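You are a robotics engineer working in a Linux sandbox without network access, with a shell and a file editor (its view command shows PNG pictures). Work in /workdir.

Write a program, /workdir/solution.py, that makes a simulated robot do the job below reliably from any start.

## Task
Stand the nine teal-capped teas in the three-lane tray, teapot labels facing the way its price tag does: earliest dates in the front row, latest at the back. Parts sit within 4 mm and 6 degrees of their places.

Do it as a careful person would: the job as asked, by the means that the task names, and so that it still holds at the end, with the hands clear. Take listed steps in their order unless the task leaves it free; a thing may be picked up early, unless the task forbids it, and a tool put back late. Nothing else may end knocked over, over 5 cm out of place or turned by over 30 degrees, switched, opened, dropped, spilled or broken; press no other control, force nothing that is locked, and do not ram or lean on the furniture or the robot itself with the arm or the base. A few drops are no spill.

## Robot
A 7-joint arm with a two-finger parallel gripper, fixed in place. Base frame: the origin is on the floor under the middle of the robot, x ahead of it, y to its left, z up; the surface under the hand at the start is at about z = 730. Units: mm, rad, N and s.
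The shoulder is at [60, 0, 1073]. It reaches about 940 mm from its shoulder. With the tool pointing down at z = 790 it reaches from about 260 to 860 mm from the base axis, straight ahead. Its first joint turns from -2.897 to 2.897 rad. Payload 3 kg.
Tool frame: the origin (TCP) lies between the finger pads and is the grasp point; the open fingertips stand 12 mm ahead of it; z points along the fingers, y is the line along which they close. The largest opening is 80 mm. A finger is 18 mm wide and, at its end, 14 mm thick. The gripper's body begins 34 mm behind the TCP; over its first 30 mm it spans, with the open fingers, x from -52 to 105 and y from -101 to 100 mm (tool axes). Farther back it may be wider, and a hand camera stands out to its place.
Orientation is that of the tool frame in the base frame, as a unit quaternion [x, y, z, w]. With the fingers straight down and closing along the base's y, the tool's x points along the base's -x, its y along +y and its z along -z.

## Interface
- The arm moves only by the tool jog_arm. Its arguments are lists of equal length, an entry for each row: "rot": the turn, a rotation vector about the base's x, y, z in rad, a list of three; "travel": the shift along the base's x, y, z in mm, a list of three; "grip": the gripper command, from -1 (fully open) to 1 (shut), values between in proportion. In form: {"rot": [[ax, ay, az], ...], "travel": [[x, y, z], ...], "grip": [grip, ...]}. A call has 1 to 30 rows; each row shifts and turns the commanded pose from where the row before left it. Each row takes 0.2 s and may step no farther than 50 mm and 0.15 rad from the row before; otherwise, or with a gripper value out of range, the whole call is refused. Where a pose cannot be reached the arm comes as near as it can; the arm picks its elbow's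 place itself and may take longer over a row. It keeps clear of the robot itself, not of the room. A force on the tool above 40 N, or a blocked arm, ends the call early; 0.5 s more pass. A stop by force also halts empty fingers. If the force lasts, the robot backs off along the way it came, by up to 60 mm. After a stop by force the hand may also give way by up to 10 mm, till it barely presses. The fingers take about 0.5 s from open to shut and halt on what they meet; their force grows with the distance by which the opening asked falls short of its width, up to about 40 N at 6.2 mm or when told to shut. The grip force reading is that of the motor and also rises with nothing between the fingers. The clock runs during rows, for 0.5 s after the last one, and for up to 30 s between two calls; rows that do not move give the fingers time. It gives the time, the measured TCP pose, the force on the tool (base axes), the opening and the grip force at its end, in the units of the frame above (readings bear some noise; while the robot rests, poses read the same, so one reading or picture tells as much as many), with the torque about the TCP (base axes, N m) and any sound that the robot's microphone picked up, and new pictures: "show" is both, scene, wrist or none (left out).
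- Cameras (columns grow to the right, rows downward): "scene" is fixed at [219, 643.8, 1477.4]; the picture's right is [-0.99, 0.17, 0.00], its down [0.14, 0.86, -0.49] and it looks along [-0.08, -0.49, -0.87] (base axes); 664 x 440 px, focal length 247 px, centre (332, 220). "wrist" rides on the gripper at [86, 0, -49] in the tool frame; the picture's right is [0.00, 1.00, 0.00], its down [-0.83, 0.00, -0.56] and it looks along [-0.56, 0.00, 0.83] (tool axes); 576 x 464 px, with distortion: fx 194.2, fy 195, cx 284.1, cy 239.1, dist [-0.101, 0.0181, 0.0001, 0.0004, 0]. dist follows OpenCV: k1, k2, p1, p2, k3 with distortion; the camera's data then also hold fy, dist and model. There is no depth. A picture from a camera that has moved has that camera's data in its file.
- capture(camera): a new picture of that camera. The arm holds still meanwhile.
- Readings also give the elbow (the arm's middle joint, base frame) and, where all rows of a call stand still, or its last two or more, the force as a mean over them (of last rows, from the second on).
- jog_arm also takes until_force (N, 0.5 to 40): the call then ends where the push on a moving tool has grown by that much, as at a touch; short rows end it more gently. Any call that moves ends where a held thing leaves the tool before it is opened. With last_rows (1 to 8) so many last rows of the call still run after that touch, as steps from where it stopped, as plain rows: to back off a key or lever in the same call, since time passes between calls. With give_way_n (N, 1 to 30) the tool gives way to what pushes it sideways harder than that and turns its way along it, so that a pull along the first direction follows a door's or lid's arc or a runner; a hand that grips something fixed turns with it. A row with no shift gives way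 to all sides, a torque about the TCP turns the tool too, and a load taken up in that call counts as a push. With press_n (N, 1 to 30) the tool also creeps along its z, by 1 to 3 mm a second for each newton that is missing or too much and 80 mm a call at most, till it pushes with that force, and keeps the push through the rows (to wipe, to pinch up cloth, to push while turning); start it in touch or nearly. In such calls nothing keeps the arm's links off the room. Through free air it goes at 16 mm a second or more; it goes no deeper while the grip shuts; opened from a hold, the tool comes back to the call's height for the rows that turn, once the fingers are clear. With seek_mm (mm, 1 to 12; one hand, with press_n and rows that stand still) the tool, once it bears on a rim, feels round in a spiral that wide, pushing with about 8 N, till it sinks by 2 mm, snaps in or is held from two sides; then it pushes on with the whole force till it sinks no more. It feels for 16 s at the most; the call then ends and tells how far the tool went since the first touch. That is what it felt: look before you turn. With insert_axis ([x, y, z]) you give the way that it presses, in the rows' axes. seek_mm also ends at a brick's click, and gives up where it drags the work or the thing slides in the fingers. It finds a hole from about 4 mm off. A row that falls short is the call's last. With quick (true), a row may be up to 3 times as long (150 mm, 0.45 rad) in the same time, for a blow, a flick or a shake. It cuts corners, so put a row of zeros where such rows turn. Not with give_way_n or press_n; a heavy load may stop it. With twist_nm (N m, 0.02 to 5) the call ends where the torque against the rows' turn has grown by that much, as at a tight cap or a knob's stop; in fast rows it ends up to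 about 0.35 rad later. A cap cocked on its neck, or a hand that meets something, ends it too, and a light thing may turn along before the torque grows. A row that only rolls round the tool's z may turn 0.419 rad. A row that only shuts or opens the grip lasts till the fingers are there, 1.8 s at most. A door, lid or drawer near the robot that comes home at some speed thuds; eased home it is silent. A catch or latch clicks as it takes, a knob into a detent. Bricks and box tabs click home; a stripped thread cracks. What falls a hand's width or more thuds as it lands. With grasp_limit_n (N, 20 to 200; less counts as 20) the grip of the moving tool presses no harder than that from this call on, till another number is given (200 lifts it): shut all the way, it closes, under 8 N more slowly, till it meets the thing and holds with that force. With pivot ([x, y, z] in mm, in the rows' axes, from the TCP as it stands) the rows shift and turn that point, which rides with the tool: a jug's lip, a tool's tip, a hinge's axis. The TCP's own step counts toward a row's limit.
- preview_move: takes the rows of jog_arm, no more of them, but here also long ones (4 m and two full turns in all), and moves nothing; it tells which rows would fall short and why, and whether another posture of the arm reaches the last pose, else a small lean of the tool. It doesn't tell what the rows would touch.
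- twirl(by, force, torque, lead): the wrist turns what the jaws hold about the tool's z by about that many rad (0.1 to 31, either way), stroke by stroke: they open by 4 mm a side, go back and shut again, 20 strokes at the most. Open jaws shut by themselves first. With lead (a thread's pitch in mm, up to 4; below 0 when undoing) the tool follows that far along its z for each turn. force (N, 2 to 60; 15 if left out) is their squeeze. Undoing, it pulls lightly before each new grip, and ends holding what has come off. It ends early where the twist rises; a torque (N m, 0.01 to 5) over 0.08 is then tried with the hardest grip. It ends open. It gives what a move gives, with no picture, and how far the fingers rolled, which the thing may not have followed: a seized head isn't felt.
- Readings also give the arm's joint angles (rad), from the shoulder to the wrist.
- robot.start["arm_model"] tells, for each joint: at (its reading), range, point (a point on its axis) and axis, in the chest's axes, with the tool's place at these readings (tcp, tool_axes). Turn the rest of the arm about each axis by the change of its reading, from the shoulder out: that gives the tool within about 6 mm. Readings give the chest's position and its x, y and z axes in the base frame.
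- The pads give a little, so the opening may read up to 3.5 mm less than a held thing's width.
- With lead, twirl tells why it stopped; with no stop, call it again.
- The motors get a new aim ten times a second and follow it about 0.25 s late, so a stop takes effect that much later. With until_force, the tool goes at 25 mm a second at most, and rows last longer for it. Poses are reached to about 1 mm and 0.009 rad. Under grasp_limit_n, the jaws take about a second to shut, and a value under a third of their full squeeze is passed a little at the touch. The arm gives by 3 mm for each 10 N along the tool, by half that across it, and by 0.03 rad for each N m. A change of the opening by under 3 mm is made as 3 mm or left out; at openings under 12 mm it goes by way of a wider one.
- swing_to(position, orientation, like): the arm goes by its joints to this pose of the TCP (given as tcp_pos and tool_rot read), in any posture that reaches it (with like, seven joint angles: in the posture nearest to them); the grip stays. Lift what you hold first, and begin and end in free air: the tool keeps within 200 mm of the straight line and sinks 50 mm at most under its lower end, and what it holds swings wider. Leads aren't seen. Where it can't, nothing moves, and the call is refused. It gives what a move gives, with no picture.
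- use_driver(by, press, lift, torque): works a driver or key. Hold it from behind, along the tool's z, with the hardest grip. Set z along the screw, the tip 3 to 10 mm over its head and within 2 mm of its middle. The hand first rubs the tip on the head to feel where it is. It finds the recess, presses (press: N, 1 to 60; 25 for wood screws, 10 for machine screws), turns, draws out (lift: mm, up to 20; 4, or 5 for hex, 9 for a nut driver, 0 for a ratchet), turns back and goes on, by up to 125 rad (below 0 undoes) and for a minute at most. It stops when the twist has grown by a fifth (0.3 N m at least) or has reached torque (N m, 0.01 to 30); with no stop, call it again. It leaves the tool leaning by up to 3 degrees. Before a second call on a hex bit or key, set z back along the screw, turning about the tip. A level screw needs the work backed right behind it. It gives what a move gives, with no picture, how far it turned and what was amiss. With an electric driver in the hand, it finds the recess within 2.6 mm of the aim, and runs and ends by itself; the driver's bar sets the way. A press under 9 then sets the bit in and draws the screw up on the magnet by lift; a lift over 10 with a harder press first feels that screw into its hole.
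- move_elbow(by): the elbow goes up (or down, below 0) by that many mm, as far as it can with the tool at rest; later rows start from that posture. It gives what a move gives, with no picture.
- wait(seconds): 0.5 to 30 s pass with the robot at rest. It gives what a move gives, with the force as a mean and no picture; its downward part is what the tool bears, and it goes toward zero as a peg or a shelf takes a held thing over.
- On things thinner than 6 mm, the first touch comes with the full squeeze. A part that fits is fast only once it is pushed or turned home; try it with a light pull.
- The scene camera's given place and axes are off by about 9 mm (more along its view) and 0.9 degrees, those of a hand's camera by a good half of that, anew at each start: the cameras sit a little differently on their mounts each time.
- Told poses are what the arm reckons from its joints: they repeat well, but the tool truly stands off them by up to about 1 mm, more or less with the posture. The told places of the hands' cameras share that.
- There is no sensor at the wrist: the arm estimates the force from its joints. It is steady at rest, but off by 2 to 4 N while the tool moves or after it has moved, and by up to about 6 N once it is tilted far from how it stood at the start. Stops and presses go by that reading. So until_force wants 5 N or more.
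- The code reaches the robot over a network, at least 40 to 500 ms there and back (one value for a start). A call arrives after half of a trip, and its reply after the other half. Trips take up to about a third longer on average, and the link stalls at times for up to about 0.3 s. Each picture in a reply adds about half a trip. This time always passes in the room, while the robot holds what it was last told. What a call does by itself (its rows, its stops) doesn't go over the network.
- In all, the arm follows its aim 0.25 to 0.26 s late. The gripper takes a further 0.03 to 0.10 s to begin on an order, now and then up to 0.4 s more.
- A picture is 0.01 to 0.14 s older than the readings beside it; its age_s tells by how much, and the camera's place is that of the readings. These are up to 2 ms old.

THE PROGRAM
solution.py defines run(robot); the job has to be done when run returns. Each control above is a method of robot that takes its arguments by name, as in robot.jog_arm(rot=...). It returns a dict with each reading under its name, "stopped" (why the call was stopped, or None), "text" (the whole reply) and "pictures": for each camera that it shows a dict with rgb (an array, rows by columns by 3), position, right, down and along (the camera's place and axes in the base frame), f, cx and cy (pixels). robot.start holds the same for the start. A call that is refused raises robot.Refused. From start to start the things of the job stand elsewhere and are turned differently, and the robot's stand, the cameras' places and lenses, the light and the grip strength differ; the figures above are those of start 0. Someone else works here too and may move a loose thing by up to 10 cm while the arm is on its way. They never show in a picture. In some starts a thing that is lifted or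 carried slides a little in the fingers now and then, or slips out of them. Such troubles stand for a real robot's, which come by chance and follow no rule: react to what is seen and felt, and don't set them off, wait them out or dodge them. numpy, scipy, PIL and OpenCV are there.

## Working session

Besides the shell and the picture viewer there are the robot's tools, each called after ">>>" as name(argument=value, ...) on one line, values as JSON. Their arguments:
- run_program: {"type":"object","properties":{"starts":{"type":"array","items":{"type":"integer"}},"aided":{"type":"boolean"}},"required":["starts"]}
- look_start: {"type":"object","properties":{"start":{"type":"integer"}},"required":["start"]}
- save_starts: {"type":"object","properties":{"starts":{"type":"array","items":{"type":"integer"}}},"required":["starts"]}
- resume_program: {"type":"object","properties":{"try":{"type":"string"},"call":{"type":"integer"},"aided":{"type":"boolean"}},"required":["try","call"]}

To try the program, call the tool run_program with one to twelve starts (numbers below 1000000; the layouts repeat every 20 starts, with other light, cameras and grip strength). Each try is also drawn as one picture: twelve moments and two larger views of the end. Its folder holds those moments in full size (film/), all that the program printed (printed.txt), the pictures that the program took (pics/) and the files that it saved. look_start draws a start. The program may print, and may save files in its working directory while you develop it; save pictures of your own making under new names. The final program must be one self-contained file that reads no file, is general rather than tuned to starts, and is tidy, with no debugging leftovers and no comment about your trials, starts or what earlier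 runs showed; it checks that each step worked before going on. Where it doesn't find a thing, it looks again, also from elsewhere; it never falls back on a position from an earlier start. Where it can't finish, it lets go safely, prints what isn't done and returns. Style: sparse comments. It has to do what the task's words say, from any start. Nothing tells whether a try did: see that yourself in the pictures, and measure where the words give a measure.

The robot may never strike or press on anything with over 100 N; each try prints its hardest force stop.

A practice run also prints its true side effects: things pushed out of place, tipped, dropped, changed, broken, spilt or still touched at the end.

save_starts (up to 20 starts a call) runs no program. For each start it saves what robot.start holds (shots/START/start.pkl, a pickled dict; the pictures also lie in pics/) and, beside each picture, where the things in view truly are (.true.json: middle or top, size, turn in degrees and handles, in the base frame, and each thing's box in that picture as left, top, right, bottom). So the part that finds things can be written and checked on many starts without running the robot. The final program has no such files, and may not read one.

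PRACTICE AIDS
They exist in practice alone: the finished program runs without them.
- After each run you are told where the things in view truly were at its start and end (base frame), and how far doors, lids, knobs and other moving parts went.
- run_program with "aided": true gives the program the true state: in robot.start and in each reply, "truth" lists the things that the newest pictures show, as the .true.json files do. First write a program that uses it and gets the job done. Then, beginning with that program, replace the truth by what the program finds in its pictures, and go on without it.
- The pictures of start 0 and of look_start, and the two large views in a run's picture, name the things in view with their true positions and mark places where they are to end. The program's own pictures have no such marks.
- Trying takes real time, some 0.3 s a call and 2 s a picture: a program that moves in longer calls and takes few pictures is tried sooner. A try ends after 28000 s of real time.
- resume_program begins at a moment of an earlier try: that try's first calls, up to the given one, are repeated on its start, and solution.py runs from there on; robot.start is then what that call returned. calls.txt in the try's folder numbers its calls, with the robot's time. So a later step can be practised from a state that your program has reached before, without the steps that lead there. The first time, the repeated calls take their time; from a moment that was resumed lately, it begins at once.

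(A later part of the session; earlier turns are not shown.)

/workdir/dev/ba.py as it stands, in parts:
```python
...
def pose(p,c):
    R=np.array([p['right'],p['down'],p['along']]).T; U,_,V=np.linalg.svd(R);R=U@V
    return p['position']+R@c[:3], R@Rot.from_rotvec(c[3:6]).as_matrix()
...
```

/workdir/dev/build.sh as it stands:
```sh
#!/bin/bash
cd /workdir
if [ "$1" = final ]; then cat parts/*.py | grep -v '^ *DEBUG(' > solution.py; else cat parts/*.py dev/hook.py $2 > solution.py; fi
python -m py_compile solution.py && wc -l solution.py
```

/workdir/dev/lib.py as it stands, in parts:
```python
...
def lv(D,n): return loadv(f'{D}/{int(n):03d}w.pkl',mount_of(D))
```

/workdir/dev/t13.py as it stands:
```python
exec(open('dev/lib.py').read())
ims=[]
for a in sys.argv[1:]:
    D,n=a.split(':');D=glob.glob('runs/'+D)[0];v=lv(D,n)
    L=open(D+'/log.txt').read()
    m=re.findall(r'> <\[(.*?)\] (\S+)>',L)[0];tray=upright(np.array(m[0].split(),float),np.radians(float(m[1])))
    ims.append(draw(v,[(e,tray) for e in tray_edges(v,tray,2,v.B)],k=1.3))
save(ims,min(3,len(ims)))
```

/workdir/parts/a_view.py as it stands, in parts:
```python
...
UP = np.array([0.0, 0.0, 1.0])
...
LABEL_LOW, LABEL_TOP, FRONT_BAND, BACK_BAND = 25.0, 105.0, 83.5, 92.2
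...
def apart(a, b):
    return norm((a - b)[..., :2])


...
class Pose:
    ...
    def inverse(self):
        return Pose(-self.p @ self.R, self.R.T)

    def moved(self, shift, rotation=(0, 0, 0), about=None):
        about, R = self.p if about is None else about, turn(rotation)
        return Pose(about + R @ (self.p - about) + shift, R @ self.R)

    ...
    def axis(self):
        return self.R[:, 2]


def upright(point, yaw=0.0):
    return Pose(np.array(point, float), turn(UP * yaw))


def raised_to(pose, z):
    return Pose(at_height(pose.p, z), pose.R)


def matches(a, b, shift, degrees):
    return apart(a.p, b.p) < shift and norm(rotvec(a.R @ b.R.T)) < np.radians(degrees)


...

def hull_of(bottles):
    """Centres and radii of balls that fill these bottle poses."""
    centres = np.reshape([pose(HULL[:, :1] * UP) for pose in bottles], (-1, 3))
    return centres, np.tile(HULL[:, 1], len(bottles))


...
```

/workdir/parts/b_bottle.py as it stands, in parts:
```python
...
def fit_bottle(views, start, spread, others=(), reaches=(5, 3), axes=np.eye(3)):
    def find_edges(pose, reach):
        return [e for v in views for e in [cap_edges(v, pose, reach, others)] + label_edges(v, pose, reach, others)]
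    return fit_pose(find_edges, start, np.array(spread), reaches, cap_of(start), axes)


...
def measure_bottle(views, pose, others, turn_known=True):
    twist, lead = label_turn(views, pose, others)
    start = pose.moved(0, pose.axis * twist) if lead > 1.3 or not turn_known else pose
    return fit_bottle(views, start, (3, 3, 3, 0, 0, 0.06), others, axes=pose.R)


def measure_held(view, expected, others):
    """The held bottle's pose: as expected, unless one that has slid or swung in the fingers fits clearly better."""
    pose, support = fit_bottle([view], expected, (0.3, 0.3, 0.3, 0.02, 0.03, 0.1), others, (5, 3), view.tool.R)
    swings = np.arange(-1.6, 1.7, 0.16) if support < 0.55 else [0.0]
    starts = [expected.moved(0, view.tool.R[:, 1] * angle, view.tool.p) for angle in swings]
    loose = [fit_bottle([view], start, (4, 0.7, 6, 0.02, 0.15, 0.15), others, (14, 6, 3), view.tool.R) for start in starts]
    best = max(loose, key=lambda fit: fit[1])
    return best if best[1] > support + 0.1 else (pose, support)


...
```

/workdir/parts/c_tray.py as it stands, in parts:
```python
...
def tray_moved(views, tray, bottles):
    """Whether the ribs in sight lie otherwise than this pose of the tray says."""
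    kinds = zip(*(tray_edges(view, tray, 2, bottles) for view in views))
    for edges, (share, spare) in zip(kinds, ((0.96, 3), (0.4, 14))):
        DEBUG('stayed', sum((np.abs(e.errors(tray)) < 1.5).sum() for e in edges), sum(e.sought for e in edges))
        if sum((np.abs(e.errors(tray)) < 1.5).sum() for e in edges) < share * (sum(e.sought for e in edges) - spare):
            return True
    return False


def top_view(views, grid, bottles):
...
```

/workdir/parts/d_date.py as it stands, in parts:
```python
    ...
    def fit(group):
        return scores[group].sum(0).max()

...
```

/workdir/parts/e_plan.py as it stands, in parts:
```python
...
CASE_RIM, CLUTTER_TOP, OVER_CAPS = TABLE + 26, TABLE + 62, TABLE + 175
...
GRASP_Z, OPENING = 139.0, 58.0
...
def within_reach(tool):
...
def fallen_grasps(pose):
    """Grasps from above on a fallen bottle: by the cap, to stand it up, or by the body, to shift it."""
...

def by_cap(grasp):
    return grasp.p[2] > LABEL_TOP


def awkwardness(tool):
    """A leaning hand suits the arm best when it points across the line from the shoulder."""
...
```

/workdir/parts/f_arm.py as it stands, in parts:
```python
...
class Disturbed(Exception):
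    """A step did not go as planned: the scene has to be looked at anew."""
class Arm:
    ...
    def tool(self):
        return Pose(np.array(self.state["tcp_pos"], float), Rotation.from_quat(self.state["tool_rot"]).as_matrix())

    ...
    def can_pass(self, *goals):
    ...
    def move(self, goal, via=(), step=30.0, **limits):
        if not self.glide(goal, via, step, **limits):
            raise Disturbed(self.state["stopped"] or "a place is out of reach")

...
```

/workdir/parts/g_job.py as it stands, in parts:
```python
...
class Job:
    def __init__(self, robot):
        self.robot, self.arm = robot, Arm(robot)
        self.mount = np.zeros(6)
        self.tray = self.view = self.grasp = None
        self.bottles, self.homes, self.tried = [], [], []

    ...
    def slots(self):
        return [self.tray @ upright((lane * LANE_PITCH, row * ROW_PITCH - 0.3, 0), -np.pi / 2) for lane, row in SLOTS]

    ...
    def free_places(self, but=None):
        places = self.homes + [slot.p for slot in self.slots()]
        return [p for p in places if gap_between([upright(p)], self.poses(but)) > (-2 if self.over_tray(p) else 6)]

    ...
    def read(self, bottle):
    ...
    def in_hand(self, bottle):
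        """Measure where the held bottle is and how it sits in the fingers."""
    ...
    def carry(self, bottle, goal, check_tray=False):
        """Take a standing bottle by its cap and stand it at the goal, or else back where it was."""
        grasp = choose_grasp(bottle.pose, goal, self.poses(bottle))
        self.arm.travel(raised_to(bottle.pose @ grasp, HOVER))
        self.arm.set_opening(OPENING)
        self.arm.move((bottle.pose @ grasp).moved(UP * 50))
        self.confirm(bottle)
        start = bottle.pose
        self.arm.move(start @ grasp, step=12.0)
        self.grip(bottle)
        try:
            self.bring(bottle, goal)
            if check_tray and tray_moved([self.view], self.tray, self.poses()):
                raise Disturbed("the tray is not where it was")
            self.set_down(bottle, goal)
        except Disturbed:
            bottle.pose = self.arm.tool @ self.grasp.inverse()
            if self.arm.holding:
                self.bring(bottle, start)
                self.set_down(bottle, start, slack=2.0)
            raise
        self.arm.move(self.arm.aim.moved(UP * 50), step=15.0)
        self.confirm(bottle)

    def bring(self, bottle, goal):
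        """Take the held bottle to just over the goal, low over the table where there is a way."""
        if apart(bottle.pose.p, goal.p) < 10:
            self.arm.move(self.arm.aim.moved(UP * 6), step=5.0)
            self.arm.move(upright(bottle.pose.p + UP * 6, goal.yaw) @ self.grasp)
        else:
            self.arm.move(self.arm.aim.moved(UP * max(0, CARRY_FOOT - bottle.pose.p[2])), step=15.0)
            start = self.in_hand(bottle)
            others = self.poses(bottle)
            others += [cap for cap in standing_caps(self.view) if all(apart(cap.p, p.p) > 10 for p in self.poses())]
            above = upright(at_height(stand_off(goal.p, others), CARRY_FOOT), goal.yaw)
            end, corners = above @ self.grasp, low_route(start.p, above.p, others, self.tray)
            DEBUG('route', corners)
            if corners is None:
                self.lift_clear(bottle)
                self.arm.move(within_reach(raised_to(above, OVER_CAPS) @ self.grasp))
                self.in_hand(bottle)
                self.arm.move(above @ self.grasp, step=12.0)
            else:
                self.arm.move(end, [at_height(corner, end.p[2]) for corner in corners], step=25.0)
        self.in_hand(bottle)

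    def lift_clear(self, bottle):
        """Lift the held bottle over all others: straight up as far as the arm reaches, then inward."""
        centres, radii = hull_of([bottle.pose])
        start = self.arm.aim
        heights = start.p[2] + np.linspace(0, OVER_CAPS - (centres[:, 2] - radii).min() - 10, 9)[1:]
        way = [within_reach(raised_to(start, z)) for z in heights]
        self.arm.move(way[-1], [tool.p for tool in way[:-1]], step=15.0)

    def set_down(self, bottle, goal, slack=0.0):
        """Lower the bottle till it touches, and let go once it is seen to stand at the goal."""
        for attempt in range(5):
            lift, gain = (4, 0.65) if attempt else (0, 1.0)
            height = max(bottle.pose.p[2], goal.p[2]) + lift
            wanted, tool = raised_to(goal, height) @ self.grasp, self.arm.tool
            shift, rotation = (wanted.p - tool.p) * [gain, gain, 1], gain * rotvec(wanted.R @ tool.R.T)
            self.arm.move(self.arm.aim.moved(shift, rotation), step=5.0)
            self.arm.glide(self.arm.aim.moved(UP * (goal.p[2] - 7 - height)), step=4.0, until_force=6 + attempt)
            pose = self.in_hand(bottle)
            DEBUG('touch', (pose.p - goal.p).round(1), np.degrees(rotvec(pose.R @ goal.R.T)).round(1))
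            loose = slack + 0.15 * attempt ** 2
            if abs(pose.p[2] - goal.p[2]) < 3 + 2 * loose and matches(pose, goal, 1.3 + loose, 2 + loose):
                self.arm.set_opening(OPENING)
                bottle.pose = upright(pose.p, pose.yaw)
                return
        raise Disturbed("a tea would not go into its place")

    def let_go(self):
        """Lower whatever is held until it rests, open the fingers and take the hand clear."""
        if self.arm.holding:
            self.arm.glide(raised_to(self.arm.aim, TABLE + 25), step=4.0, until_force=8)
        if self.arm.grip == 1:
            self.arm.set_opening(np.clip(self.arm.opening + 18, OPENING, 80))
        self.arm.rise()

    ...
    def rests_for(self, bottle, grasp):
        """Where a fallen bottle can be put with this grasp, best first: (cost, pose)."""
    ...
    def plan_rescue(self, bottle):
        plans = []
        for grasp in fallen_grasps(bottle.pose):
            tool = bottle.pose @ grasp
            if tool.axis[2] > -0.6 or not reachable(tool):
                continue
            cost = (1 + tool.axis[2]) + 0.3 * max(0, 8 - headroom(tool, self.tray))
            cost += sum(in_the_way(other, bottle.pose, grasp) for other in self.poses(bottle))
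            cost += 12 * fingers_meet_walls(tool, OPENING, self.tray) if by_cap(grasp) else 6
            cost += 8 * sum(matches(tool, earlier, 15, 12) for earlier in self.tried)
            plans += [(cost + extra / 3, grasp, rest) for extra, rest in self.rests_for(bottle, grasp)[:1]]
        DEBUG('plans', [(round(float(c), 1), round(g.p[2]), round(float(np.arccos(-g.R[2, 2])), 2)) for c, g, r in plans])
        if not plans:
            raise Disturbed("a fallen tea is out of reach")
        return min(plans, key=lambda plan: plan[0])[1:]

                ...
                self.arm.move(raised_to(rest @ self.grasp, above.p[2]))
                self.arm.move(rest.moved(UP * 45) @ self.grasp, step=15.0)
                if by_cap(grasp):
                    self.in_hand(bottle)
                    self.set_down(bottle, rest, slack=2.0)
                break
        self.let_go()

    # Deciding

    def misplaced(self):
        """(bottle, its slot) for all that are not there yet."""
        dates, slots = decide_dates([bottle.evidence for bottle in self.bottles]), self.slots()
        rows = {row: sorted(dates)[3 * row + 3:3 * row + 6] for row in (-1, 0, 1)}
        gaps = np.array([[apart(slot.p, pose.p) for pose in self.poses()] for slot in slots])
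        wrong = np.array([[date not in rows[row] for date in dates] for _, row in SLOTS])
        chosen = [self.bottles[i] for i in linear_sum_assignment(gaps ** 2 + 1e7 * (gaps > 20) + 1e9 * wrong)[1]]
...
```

View /workdir/dev/m.png

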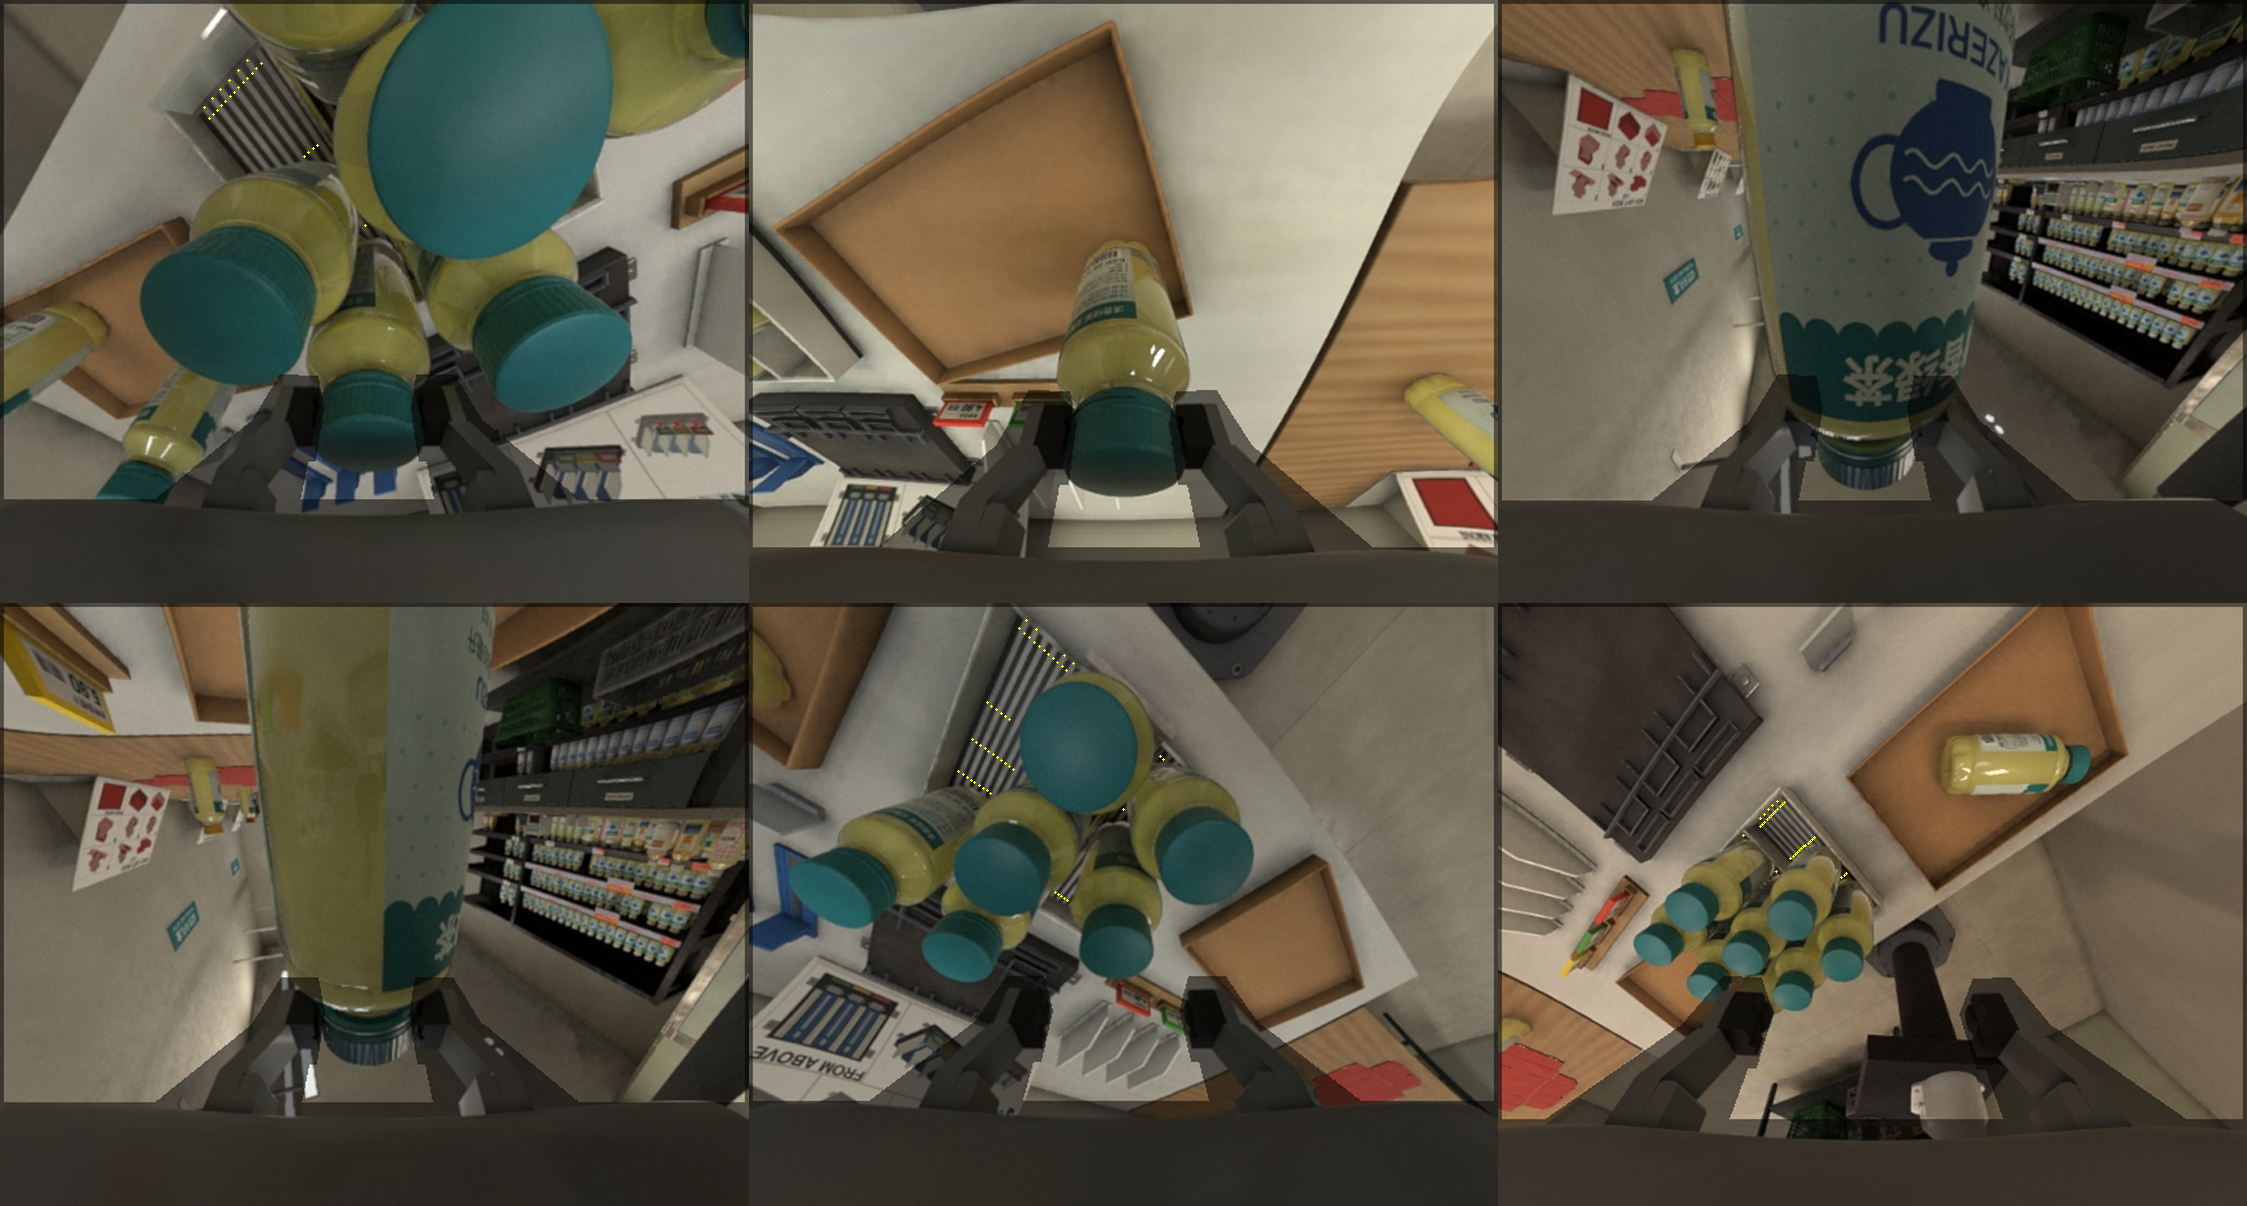

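```bash
cd /workdir && sed -n 1255,1261p runs/012_start26/log.txt | cut -c1-150; sed -n 881,887p runs/012_start35/log.txt | cut -c1-150; grep -h "shallow tea case\|three-lane" runs/012_start26/log.txt | cut -c1-250; python dev/t13.py 012*26:176 012*35:125 012*26:99
```

```text
  # glide [455.8 405.7 882.8] [-0.2 -0.8 -1.7] [-0.002  0.004 -0.002]
609 jog_arm 1116.3 [455.7, 405.5, 882.8] [ 0.35  0.37  0.45  2.15 -0.26  0.67 -2.17] [0.3, -0.2, -1.4] 39.2 
  # glide [455.8 405.7 882.8] [-0.1 -0.2 -0. ] [-0.004 -0.002  0.001]
610 PIC 177 wrist [('teal-capped tea bottle', [457.0, 405.0, 818.0], -46.0, 0)] cpu 105
  # in_hand <[456.2 405.4 817. ] yaw -46.5 tilt 0.2 ERR [-0.8  0.4 -1. ] -0.5 t0> 0.88 [ 0.3  0.  -0.2] [0.1 0.  1.5]
  # stayed 15 20
611 jog_arm 1118.0 [456.3, 405.5, 888.4] [ 0.35  0.36  0.45  2.15 -0.25  0.68 -2.17] [1.4, 1.0, -4.0] 39.2 
  # route [array([464.7   , 485.2983])]
434 jog_arm 874.1 [473.2, 466.4, 923.9] [ 0.61  0.41  0.25  1.92 -0.13  0.83 -2.29] [0.0, -0.5, -4.1] 38.9 
  # glide [472.9 467.  923.4] [ 0.3 -0.6  0.5] [-0.003 -0.     0.003]
435 PIC 126 wrist [('teal-capped tea bottle', [473.0, 467.0, 859.0], -46.0, 0)] cpu 78
  # in_hand <[472.6 466.4 858.6] yaw -45.3 tilt 0.5 ERR [-0.4 -0.6 -0.4] 0.7 t0> 0.95 [-0.   0.1 -0.7] [ 0.2 -0.4  0.5]
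  # stayed 18 26
436 jog_arm 875.8 [473.2, 466.5, 924.0] [ 0.61  0.41  0.25  1.92 -0.13  0.83 -2.29] [0.3, -0.3, -3.8] 38.7 
321 PIC 93 wrist [('shallow tea case', [108.0, 646.0, 743.0], -56.0, 0), ('shelf divider', [421.0, 767.0, 760.0], -45.0, 0)] cpu 74
```

View /workdir/dev/m.png

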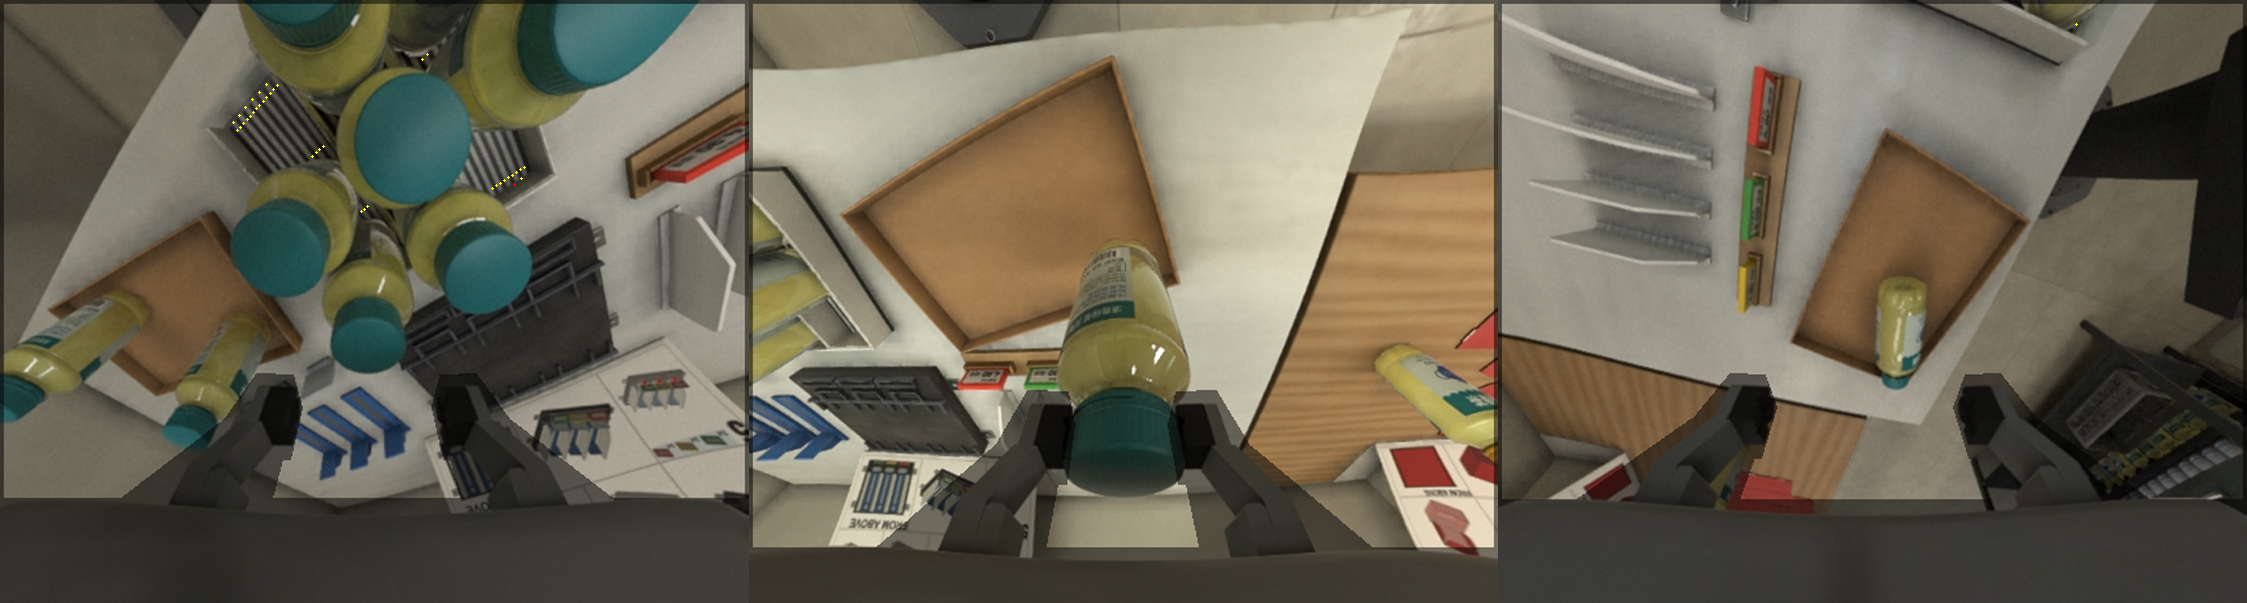

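```bash
cd /workdir && python - <<'E'
def rep(a,b):
    global s
    assert a in s,a
    s=s.replace(a,b)
p='parts/c_tray.py';s=open(p).read()
rep("(0.96, 3)","(0.97, 12)")
open(p,'w').write(s)
p='parts/b_bottle.py';s=open(p).read()
rep('''    start = pose.moved(0, pose.axis * twist) if lead > 1.3 or not turn_known else pose
    return fit_bottle(views, start, (3, 3, 3, 0, 0, 0.06), others, axes=pose.R)
''','''    twists = [twist] if not turn_known else [0.0, twist] if lead > 1.3 else [0.0]
    fits = [fit_bottle(views, pose.moved(0, pose.axis * t), (3, 3, 3, 0, 0, 0.06), others, axes=pose.R) for t in twists]
    return max(fits, key=lambda fit: fit[1] + 0.05 * matches(fit[0], pose, 8, 15))
''')
rep('''    starts = [expected.moved(0, view.tool.R[:, 1] * angle, view.tool.p) for angle in swings]
''','''    starts = [expected.moved(0, view.tool.R[:, 1] * angle, view.tool.p) for angle in swings]
    starts = [expected] + [pose for pose in starts if -0.5 < pitch(pose) < max(0.5, pitch(expected))]
''')
rep('''    swings = np.arange(-1.6, 1.7, 0.16) if support < 0.55 else [0.0]
''','''    swings = np.arange(-1.6, 1.7, 0.16) if support < 0.55 and by_cap(expected.inverse() @ view.tool) else []
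''')
rep('''fits clearly better."""
''','''fits clearly better."""
    def pitch(pose):
        x, _, z = -pose.axis @ view.tool.R
        return np.arctan2(x, z)

''')
open(p,'w').write(s)
p='parts/e_plan.py';s=open(p).read()
rep('''def by_cap(grasp):
    return grasp.p[2] > LABEL_TOP


''','')
open(p,'w').write(s)
p='parts/a_view.py';s=open(p).read()
rep('''def hull_of(''','''def by_cap(grasp):
    return grasp.p[2] > LABEL_TOP


def hull_of(''')
open(p,'w').write(s)
p='parts/g_job.py';s=open(p).read()
rep("cost = (1 + tool.axis[2]) + 0.3","cost = (2 + tool.axis[2] + grasp.axis[2]) + 0.3")
a=s.index('''        self.lift_clear(bottle)
        self.in_hand(bottle)
        if by_cap(grasp):''');b=s.index('    # Deciding')
s=s[:a]+'''        for _ in range(3):
            if self.arm.holding:
                self.put_away(bottle)
        self.let_go()

    def put_away(self, bottle):
        self.lift_clear(bottle)
        self.in_hand(bottle)
        if by_cap(self.grasp):
            self.arm.move(within_reach(raised_to(self.arm.aim, OVER_CAPS + GRASP_Z)), step=20.0)
        height = self.arm.aim.p[2]
        for _, rest in self.rests_for(bottle, self.grasp)[:40]:
            if self.arm.can_pass(raised_to(rest @ self.grasp, height), rest @ self.grasp):
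                break
        else:
            raise Disturbed("there is no way to put a fallen tea down")
        self.arm.move(raised_to(rest @ self.grasp, height))
        self.in_hand(bottle)
        self.arm.move(raised_to(rest @ self.grasp, height))
        self.arm.move(rest.moved(UP * 45) @ self.grasp, step=15.0)
        if not by_cap(self.grasp):
            return self.let_go()
        self.in_hand(bottle)
        self.set_down(bottle, rest, slack=2.0)

'''+s[b:]
rep('''"""Lower the bottle till it touches, and let go once it is seen to stand at the goal."""''','''"""Lower the bottle till it touches, and let go if it is seen to stand at the goal; tells whether it does."""''')
rep('''                return
        raise Disturbed("a tea would not go into its place")
''','''                return True
        self.unfit.append(goal.p)
        return False
''')
rep('''            self.set_down(bottle, goal)
''','''            if not self.set_down(bottle, goal):
                raise Disturbed("a tea would not go into its place")
''')
rep("self.bottles, self.homes, self.tried = [], [], []","self.bottles, self.homes, self.unfit, self.tried = [], [], [], []")
rep('''        places = self.homes + [slot.p for slot in self.slots()]
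''','''        places = [p for p in self.homes + [slot.p for slot in self.slots()] if all(apart(p, q) > 10 for q in self.unfit)]
''')
open(p,'w').write(s)
E
cat > dev/t14.py <<'E'
exec(open('dev/lib.py').read())
D='runs/012_start26'
v0,v=lv(D,83),lv(D,84)
g=[g for g in fallen_grasps(upright([0,0,0]))][7]
best=max((fit_bottle([v0],v0.tool@(upright([0,0,0],y)@g).inverse(),(4,.7,6,.02,.15,.15),(),(14,6,3),v0.tool.R) for y in np.arange(0,6.3,.15)),key=lambda f:f[1])
print(best[0](UP*73),best[1])
g=best[0].inverse()@v0.tool
p,s=measure_held(v,v.tool@g.inverse(),[]);print(p(UP*73),p.axis,s)
D='runs/012_start26';v=lv(D,164);b=min(v.B,key=lambda b:apart(b.p,v.tool.p));p,s=measure_bottle([v],b,[o for o in v.B if o is not b]);print(np.degrees(p.yaw-b.yaw),s)
E
python dev/t14.py
```

```text
[188.0129 577.7341 932.2621] 0.6111111111111112
[203.329  575.4481 978.5164] [ 0.0513 -0.0282  0.9983] 0.5760869565217391
0.24677057134935856 0.7011494252873564
```

```bash
cd /workdir && dev/build.sh && rm -rf runs/00[2-7]* && df -h . | tail -1
```

```text
1547 solution.py
/dev/vda        252G  4.3G   77G   6% /
```

>>> run_program(starts=[45,48,54,55,56,57,58,59], aided=true)

```text
start 45: the program ran to its end; ended at 522 s after 298 calls; force stops 0; side effects: none; picture: runs/013_start45/film.png
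truly, at the start (base frame, mm): teal-capped tea bottle middle [195.0, 615.0, 807.0], turned 159.0 degrees; teal-capped tea bottle middle [264.0, 556.0, 807.0], turned 34.0 degrees; teal-capped tea bottle middle [333.0, 496.0, 807.0], turned 119.0 degrees; teal-capped tea bottle middle [172.0, 519.0, 807.0], turned -161.0 degrees; teal-capped tea bottle middle [241.0, 459.0, 807.0], turned 144.0 degrees; teal-capped tea bottle middle [630.0, 155.0, 807.0], turned 168.0 degrees; teal-capped tea bottle middle [752.0, 46.0, 807.0], turned -17.0 degrees; teal-capped tea bottle middle [670.0, 2.0, 807.0], turned 128.0 degrees; teal-capped tea bottle middle [595.0, 69.0, 807.0], turned 68.0 degrees; teal bottle cap middle [241.0, 459.0, 875.0], turned 144.0 degrees; teal bottle cap middle [172.0, 519.0, 875.0], turned -161.0 degrees; teal bottle cap middle [333.0, 496.0, 875.0], turned 119.0 degrees; teal bottle cap middle [264.0, 556.0, 875.0], turned 34.0 degrees; teal bottle cap middle [195.0, 615.0, 875.0], turned 159.0 degrees; shallow tea case middle [235.0, 522.0, 743.0], turned -41.0 degrees; red lane tag middle [430.0, 567.0, 757.0], turned -45.0 degrees
truly, at the end (base frame, mm): teal-capped tea bottle middle [468.0, 391.0, 812.0], turned -45.0 degrees; teal-capped tea bottle middle [383.0, 306.0, 812.0], turned -46.0 degrees; teal-capped tea bottle middle [473.0, 303.0, 812.0], turned -44.0 degrees; teal-capped tea bottle middle [427.0, 350.0, 812.0], turned -45.0 degrees; teal-capped tea bottle middle [515.0, 346.0, 812.0], turned -45.0 degrees; teal-capped tea bottle middle [431.0, 260.0, 812.0], turned -46.0 degrees; teal-capped tea bottle middle [560.0, 301.0, 812.0], turned -45.0 degrees; teal-capped tea bottle middle [476.0, 214.0, 812.0], turned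 -46.0 degrees; teal-capped tea bottle middle [518.0, 258.0, 812.0], turned -44.0 degrees; teal bottle cap middle [473.0, 303.0, 881.0], turned -44.0 degrees; teal bottle cap middle [515.0, 346.0, 881.0], turned -45.0 degrees; teal bottle cap middle [431.0, 260.0, 881.0], turned -46.0 degrees; teal bottle cap middle [518.0, 258.0, 881.0], turned -44.0 degrees; teal bottle cap middle [427.0, 350.0, 881.0], turned -45.0 degrees; teal bottle cap middle [560.0, 301.0, 881.0], turned -45.0 degrees; teal bottle cap middle [468.0, 391.0, 881.0], turned -45.0 degrees
All nine teas stand in the tray, earliest dates in front.

start 48: the program ran to its end; ended at 794 s after 473 calls; force stops 0; side effects: none; picture: runs/013_start48/film.png
truly, at the start (base frame, mm): teal-capped tea bottle middle [257.0, 590.0, 807.0], turned 160.0 degrees; teal-capped tea bottle middle [327.0, 531.0, 807.0], turned 35.0 degrees; teal-capped tea bottle middle [396.0, 472.0, 807.0], turned 120.0 degrees; teal-capped tea bottle middle [235.0, 493.0, 807.0], turned -160.0 degrees; teal-capped tea bottle middle [304.0, 434.0, 807.0], turned 145.0 degrees; teal-capped tea bottle middle [697.0, 181.0, 807.0], turned 179.0 degrees; teal-capped tea bottle middle [838.0, 98.0, 807.0], turned -6.0 degrees; teal-capped tea bottle middle [766.0, 38.0, 807.0], turned 139.0 degrees; teal-capped tea bottle middle [680.0, 89.0, 807.0], turned 79.0 degrees; teal bottle cap middle [680.0, 89.0, 875.0], turned 79.0 degrees; teal bottle cap middle [697.0, 181.0, 875.0], turned 179.0 degrees; teal bottle cap middle [304.0, 434.0, 875.0], turned 145.0 degrees; teal bottle cap middle [396.0, 472.0, 875.0], turned 120.0 degrees; three-lane tray middle [541.0, 300.0, 753.0], turned -45.0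 degrees; teal bottle cap middle [766.0, 38.0, 875.0], turned 139.0 degrees; teal bottle cap middle [235.0, 493.0, 875.0], turned -160.0 degrees
truly, at the end (base frame, mm): teal-capped tea bottle middle [540.0, 392.0, 812.0], turned -45.0 degrees; teal-capped tea bottle middle [454.0, 307.0, 812.0], turned -46.0 degrees; teal-capped tea bottle middle [543.0, 303.0, 812.0], turned -45.0 degrees; teal-capped tea bottle middle [496.0, 348.0, 812.0], turned -46.0 degrees; teal-capped tea bottle middle [586.0, 346.0, 812.0], turned -45.0 degrees; teal-capped tea bottle middle [502.0, 261.0, 812.0], turned -46.0 degrees; teal-capped tea bottle middle [632.0, 300.0, 812.0], turned -45.0 degrees; teal-capped tea bottle middle [547.0, 214.0, 812.0], turned -45.0 degrees; teal-capped tea bottle middle [589.0, 257.0, 812.0], turned -45.0 degrees; teal bottle cap middle [543.0, 303.0, 881.0], turned -45.0 degrees; teal bottle cap middle [502.0, 261.0, 881.0], turned -46.0 degrees; teal bottle cap middle [586.0, 346.0, 881.0], turned -45.0 degrees; teal bottle cap middle [589.0, 257.0, 881.0], turned -45.0 degrees; teal bottle cap middle [496.0, 348.0, 881.0], turned -46.0 degrees; teal bottle cap middle [540.0, 392.0, 881.0], turned -45.0 degrees; teal bottle cap middle [454.0, 307.0, 881.0], turned -46.0 degrees
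Looking again: stopped in row 9: the held thing left the tool; the commanded pose is now the measured one
All nine teas stand in the tray, earliest dates in front.

start 54: the program ran to its end; ended at 618 s after 330 calls; force stops 0; side effects: none; picture: runs/013_start54/film.png
truly, at the start (base frame, mm): teal-capped tea bottle middle [323.0, 646.0, 807.0], turned 146.0 degrees; teal-capped tea bottle middle [377.0, 573.0, 807.0], turned 21.0 degrees; teal-capped tea bottle middle [431.0, 499.0, 807.0], turned 106.0 degrees; teal-capped tea bottle middle [279.0, 557.0, 807.0], turned -174.0 degrees; teal-capped tea bottle middle [333.0, 484.0, 807.0], turned 131.0 degrees; teal-capped tea bottle middle [698.0, 240.0, 807.0], turned 168.0 degrees; teal-capped tea bottle middle [819.0, 130.0, 807.0], turned -17.0 degrees; teal-capped tea bottle middle [736.0, 86.0, 807.0], turned 128.0 degrees; teal-capped tea bottle middle [662.0, 154.0, 807.0], turned 68.0 degrees; teal bottle cap middle [333.0, 484.0, 875.0], turned 131.0 degrees; teal bottle cap middle [279.0, 557.0, 875.0], turned -174.0 degrees; teal bottle cap middle [377.0, 573.0, 875.0], turned 21.0 degrees; teal bottle cap middle [431.0, 499.0, 875.0], turned 106.0 degrees; teal bottle cap middle [323.0, 646.0, 875.0], turned 146.0 degrees; shallow tea case middle [341.0, 546.0, 743.0], turned -54.0 degrees; green lane tag middle [438.0, 700.0, 757.0], turned -45.0 degrees
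truly, at the end (base frame, mm): teal-capped tea bottle middle [540.0, 462.0, 812.0], turned -46.0 degrees; teal-capped tea bottle middle [455.0, 376.0, 812.0], turned -45.0 degrees; teal-capped tea bottle middle [544.0, 373.0, 812.0], turned -44.0 degrees; teal-capped tea bottle middle [496.0, 420.0, 812.0], turned -45.0 degrees; teal-capped tea bottle middle [585.0, 417.0, 812.0], turned -46.0 degrees; teal-capped tea bottle middle [501.0, 331.0, 812.0], turned -44.0 degrees; teal-capped tea bottle middle [631.0, 370.0, 812.0], turned -45.0 degrees; teal-capped tea bottle middle [546.0, 284.0, 812.0], turned -45.0 degrees; teal-capped tea bottle middle [589.0, 327.0, 812.0], turned -46.0 degrees; teal bottle cap middle [544.0, 373.0, 881.0], turned -44.0 degrees; teal bottle cap middle [501.0, 331.0, 881.0], turned -44.0 degrees; teal bottle cap middle [585.0, 417.0, 881.0], turned -46.0 degrees; teal bottle cap middle [589.0, 327.0, 881.0], turned -46.0 degrees; teal bottle cap middle [496.0, 420.0, 881.0], turned -45.0 degrees; teal bottle cap middle [631.0, 370.0, 881.0], turned -45.0 degrees; teal bottle cap middle [455.0, 376.0, 881.0], turned -45.0 degrees
All nine teas stand in the tray, earliest dates in front.

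start 55: the program ran to its end; ended at 550 s after 297 calls; force stops 0; side effects: none; picture: runs/013_start55/film.png
truly, at the start (base frame, mm): teal-capped tea bottle middle [194.0, 663.0, 807.0], turned 172.0 degrees; teal-capped tea bottle middle [275.0, 620.0, 807.0], turned 47.0 degrees; teal-capped tea bottle middle [355.0, 578.0, 807.0], turned 132.0 degrees; teal-capped tea bottle middle [194.0, 564.0, 807.0], turned -148.0 degrees; teal-capped tea bottle middle [274.0, 521.0, 807.0], turned 157.0 degrees; teal-capped tea bottle middle [681.0, 237.0, 807.0], turned 172.0 degrees; teal-capped tea bottle middle [809.0, 136.0, 807.0], turned -13.0 degrees; teal-capped tea bottle middle [730.0, 86.0, 807.0], turned 132.0 degrees; teal-capped tea bottle middle [651.0, 148.0, 807.0], turned 72.0 degrees; teal bottle cap middle [274.0, 521.0, 875.0], turned 157.0 degrees; teal bottle cap middle [194.0, 564.0, 875.0], turned -148.0 degrees; teal bottle cap middle [355.0, 578.0, 875.0], turned 132.0 degrees; teal bottle cap middle [275.0, 620.0, 875.0], turned 47.0 degrees; teal bottle cap middle [194.0, 663.0, 875.0], turned 172.0 degrees; shallow tea case middle [254.0, 581.0, 743.0], turned -28.0 degrees; three-lane tray middle [470.0, 371.0, 753.0], turned -45.0 degrees
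truly, at the end (base frame, mm): teal-capped tea bottle middle [470.0, 463.0, 812.0], turned -46.0 degrees; teal-capped tea bottle middle [384.0, 377.0, 812.0], turned -45.0 degrees; teal-capped tea bottle middle [473.0, 374.0, 812.0], turned -45.0 degrees; teal-capped tea bottle middle [427.0, 419.0, 812.0], turned -45.0 degrees; teal-capped tea bottle middle [515.0, 417.0, 812.0], turned -45.0 degrees; teal-capped tea bottle middle [431.0, 332.0, 812.0], turned -46.0 degrees; teal-capped tea bottle middle [561.0, 370.0, 812.0], turned -45.0 degrees; teal-capped tea bottle middle [476.0, 285.0, 812.0], turned -46.0 degrees; teal-capped tea bottle middle [518.0, 329.0, 812.0], turned -44.0 degrees; teal bottle cap middle [473.0, 374.0, 881.0], turned -45.0 degrees; teal bottle cap middle [431.0, 332.0, 881.0], turned -46.0 degrees; teal bottle cap middle [515.0, 417.0, 881.0], turned -45.0 degrees; teal bottle cap middle [518.0, 329.0, 881.0], turned -44.0 degrees; teal bottle cap middle [427.0, 419.0, 881.0], turned -45.0 degrees; teal bottle cap middle [561.0, 370.0, 881.0], turned -45.0 degrees; teal bottle cap middle [470.0, 463.0, 881.0], turned -46.0 degrees
All nine teas stand in the tray, earliest dates in front.

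start 56: the program ran to its end; ended at 537 s after 304 calls; force stops 0; side effects: none; picture: runs/013_start56/film.png
truly, at the start (base frame, mm): teal-capped tea bottle middle [188.0, 658.0, 807.0], turned 156.0 degrees; teal-capped tea bottle middle [254.0, 595.0, 807.0], turned 31.0 degrees; teal-capped tea bottle middle [319.0, 531.0, 807.0], turned 116.0 degrees; teal-capped tea bottle middle [160.0, 563.0, 807.0], turned -164.0 degrees; teal-capped tea bottle middle [225.0, 500.0, 807.0], turned 141.0 degrees; teal-capped tea bottle middle [632.0, 200.0, 807.0], turned 156.0 degrees; teal-capped tea bottle middle [729.0, 68.0, 807.0], turned -29.0 degrees; teal-capped tea bottle middle [639.0, 42.0, 807.0], turned 116.0 degrees; teal-capped tea bottle middle [580.0, 123.0, 807.0], turned 56.0 degrees; teal bottle cap middle [580.0, 123.0, 875.0], turned 56.0 degrees; teal bottle cap middle [632.0, 200.0, 875.0], turned 156.0 degrees; teal bottle cap middle [639.0, 42.0, 875.0], turned 116.0 degrees; teal bottle cap middle [729.0, 68.0, 875.0], turned -29.0 degrees; shallow tea case middle [645.0, 108.0, 743.0], turned -54.0 degrees; three-lane tray middle [435.0, 336.0, 753.0], turned -45.0 degrees; front stop middle [711.0, 293.0, 756.0], turned -45.0 degrees
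truly, at the end (base frame, mm): teal-capped tea bottle middle [433.0, 426.0, 812.0], turned -45.0 degrees; teal-capped tea bottle middle [349.0, 341.0, 812.0], turned -46.0 degrees; teal-capped tea bottle middle [437.0, 337.0, 812.0], turned -45.0 degrees; teal-capped tea bottle middle [391.0, 382.0, 812.0], turned -45.0 degrees; teal-capped tea bottle middle [479.0, 380.0, 812.0], turned -44.0 degrees; teal-capped tea bottle middle [395.0, 295.0, 812.0], turned -46.0 degrees; teal-capped tea bottle middle [524.0, 335.0, 812.0], turned -45.0 degrees; teal-capped tea bottle middle [441.0, 249.0, 812.0], turned -45.0 degrees; teal-capped tea bottle middle [483.0, 292.0, 812.0], turned -44.0 degrees; teal bottle cap middle [437.0, 337.0, 881.0], turned -45.0 degrees; teal bottle cap middle [395.0, 295.0, 881.0], turned -46.0 degrees; teal bottle cap middle [479.0, 380.0, 881.0], turned -44.0 degrees; teal bottle cap middle [391.0, 382.0, 881.0], turned -45.0 degrees; teal bottle cap middle [483.0, 292.0, 881.0], turned -44.0 degrees; teal bottle cap middle [524.0, 335.0, 881.0], turned -45.0 degrees; teal bottle cap middle [441.0, 249.0, 881.0], turned -45.0 degrees
All nine teas stand in the tray, earliest dates in front.

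start 57: the program ran to its end; ended at 677 s after 400 calls; force stops 0; side effects: none; picture: runs/013_start57/film.png
truly, at the start (base frame, mm): teal-capped tea bottle middle [142.0, 574.0, 807.0], turned 172.0 degrees; teal-capped tea bottle middle [222.0, 532.0, 807.0], turned 47.0 degrees; teal-capped tea bottle middle [303.0, 489.0, 807.0], turned 132.0 degrees; teal-capped tea bottle middle [141.0, 475.0, 807.0], turned -148.0 degrees; teal-capped tea bottle middle [221.0, 432.0, 807.0], turned 157.0 degrees; teal-capped tea bottle middle [638.0, 159.0, 807.0], turned 153.0 degrees; teal-capped tea bottle middle [728.0, 22.0, 807.0], turned -32.0 degrees; teal-capped tea bottle middle [637.0, 1.0, 807.0], turned 113.0 degrees; teal-capped tea bottle middle [582.0, 85.0, 807.0], turned 53.0 degrees; teal bottle cap middle [582.0, 85.0, 875.0], turned 53.0 degrees; teal bottle cap middle [637.0, 1.0, 875.0], turned 113.0 degrees; teal bottle cap middle [638.0, 159.0, 875.0], turned 153.0 degrees; teal bottle cap middle [728.0, 22.0, 875.0], turned -32.0 degrees; shallow tea case middle [646.0, 67.0, 743.0], turned -57.0 degrees; three-lane tray middle [435.0, 265.0, 753.0], turned -45.0 degrees; front stop middle [711.0, 223.0, 756.0], turned -45.0 degrees
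truly, at the end (base frame, mm): teal-capped tea bottle middle [434.0, 356.0, 812.0], turned -45.0 degrees; teal-capped tea bottle middle [348.0, 272.0, 812.0], turned -47.0 degrees; teal-capped tea bottle middle [437.0, 267.0, 812.0], turned -46.0 degrees; teal-capped tea bottle middle [393.0, 313.0, 812.0], turned -46.0 degrees; teal-capped tea bottle middle [480.0, 310.0, 812.0], turned -46.0 degrees; teal-capped tea bottle middle [395.0, 225.0, 812.0], turned -45.0 degrees; teal-capped tea bottle middle [526.0, 264.0, 812.0], turned -45.0 degrees; teal-capped tea bottle middle [441.0, 180.0, 812.0], turned -47.0 degrees; teal-capped tea bottle middle [483.0, 221.0, 812.0], turned -45.0 degrees; teal bottle cap middle [437.0, 267.0, 881.0], turned -46.0 degrees; teal bottle cap middle [480.0, 310.0, 881.0], turned -46.0 degrees; teal bottle cap middle [395.0, 225.0, 881.0], turned -45.0 degrees; teal bottle cap middle [393.0, 313.0, 881.0], turned -46.0 degrees; teal bottle cap middle [483.0, 221.0, 881.0], turned -45.0 degrees; teal bottle cap middle [441.0, 180.0, 881.0], turned -47.0 degrees; teal bottle cap middle [526.0, 264.0, 881.0], turned -45.0 degrees
Looking again: a tea slipped out of the fingers
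Looking again: a tea slipped out of the fingers
All nine teas stand in the tray, earliest dates in front.

start 58: the program ran to its end; ended at 700 s after 419 calls; force stops 0; side effects: none; picture: runs/013_start58/film.png
truly, at the start (base frame, mm): teal-capped tea bottle middle [558.0, 294.0, 807.0], turned 97.0 degrees; teal-capped tea bottle middle [537.0, 206.0, 807.0], turned -28.0 degrees; teal-capped tea bottle middle [516.0, 117.0, 807.0], turned 57.0 degrees; teal-capped tea bottle middle [462.0, 270.0, 807.0], turned 137.0 degrees; teal-capped tea bottle middle [441.0, 182.0, 807.0], turned 82.0 degrees; teal-capped tea bottle middle [578.0, -294.0, 807.0], turned 113.0 degrees; teal-capped tea bottle middle [558.0, -456.0, 807.0], turned -72.0 degrees; teal-capped tea bottle middle [475.0, -414.0, 807.0], turned 73.0 degrees; teal-capped tea bottle middle [487.0, -314.0, 807.0], turned 13.0 degrees; teal bottle cap middle [487.0, -314.0, 875.0], turned 13.0 degrees; teal bottle cap middle [578.0, -294.0, 875.0], turned 113.0 degrees; teal bottle cap middle [475.0, -414.0, 875.0], turned 73.0 degrees; teal bottle cap middle [558.0, -456.0, 875.0], turned -72.0 degrees; shallow tea case middle [525.0, -369.0, 743.0], turned -97.0 degrees; three-lane tray middle [495.0, -70.0, 753.0], turned -90.0 degrees; front stop middle [660.0, -295.0, 756.0], turned -90.0 degrees
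truly, at the end (base frame, mm): teal-capped tea bottle middle [559.0, -5.0, 812.0], turned -89.0 degrees; teal-capped tea bottle middle [438.0, -6.0, 812.0], turned -91.0 degrees; teal-capped tea bottle middle [498.0, -69.0, 812.0], turned -90.0 degrees; teal-capped tea bottle middle [498.0, -4.0, 812.0], turned -91.0 degrees; teal-capped tea bottle middle [559.0, -69.0, 812.0], turned -91.0 degrees; teal-capped tea bottle middle [439.0, -69.0, 812.0], turned -91.0 degrees; teal-capped tea bottle middle [559.0, -135.0, 812.0], turned -89.0 degrees; teal-capped tea bottle middle [438.0, -134.0, 812.0], turned -91.0 degrees; teal-capped tea bottle middle [498.0, -135.0, 812.0], turned -90.0 degrees; teal bottle cap middle [498.0, -69.0, 881.0], turned -90.0 degrees; teal bottle cap middle [439.0, -69.0, 881.0], turned -91.0 degrees; teal bottle cap middle [559.0, -69.0, 881.0], turned -91.0 degrees; teal bottle cap middle [498.0, -4.0, 881.0], turned -91.0 degrees; teal bottle cap middle [498.0, -135.0, 881.0], turned -90.0 degrees; teal bottle cap middle [438.0, -6.0, 881.0], turned -91.0 degrees; teal bottle cap middle [559.0, -5.0, 881.0], turned -89.0 degrees
Looking again: a place is out of reach
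Looking again: stopped in row 7: the held thing left the tool; the commanded pose is now the measured one
All nine teas stand in the tray, earliest dates in front.

start 59: the program ran to its end; ended at 512 s after 298 calls; force stops 0; side effects: none; picture: runs/013_start59/film.png
truly, at the start (base frame, mm): teal-capped tea bottle middle [163.0, 673.0, 807.0], turned 156.0 degrees; teal-capped tea bottle middle [229.0, 611.0, 807.0], turned 31.0 degrees; teal-capped tea bottle middle [295.0, 548.0, 807.0], turned 116.0 degrees; teal-capped tea bottle middle [135.0, 578.0, 807.0], turned -164.0 degrees; teal-capped tea bottle middle [201.0, 515.0, 807.0], turned 141.0 degrees; teal-capped tea bottle middle [647.0, 247.0, 807.0], turned 165.0 degrees; teal-capped tea bottle middle [762.0, 131.0, 807.0], turned -20.0 degrees; teal-capped tea bottle middle [677.0, 91.0, 807.0], turned 125.0 degrees; teal-capped tea bottle middle [606.0, 162.0, 807.0], turned 65.0 degrees; teal bottle cap middle [606.0, 162.0, 875.0], turned 65.0 degrees; teal bottle cap middle [677.0, 91.0, 875.0], turned 125.0 degrees; teal bottle cap middle [647.0, 247.0, 875.0], turned 165.0 degrees; teal bottle cap middle [762.0, 131.0, 875.0], turned -20.0 degrees
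truly, at the end (base frame, mm): teal-capped tea bottle middle [399.0, 462.0, 812.0], turned -45.0 degrees; teal-capped tea bottle middle [313.0, 377.0, 812.0], turned -46.0 degrees; teal-capped tea bottle middle [402.0, 374.0, 812.0], turned -45.0 degrees; teal-capped tea bottle middle [356.0, 420.0, 812.0], turned -45.0 degrees; teal-capped tea bottle middle [445.0, 416.0, 812.0], turned -44.0 degrees; teal-capped tea bottle middle [360.0, 331.0, 812.0], turned -45.0 degrees; teal-capped tea bottle middle [490.0, 371.0, 812.0], turned -44.0 degrees; teal-capped tea bottle middle [406.0, 285.0, 812.0], turned -46.0 degrees; teal-capped tea bottle middle [448.0, 328.0, 812.0], turned -45.0 degrees; teal bottle cap middle [402.0, 374.0, 881.0], turned -45.0 degrees; teal bottle cap middle [360.0, 331.0, 881.0], turned -45.0 degrees; teal bottle cap middle [445.0, 416.0, 881.0], turned -44.0 degrees; teal bottle cap middle [448.0, 328.0, 881.0], turned -45.0 degrees; teal bottle cap middle [356.0, 420.0, 881.0], turned -45.0 degrees; teal bottle cap middle [399.0, 462.0, 881.0], turned -45.0 degrees; teal bottle cap middle [490.0, 371.0, 881.0], turned -44.0 degrees
All nine teas stand in the tray, earliest dates in front.
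```

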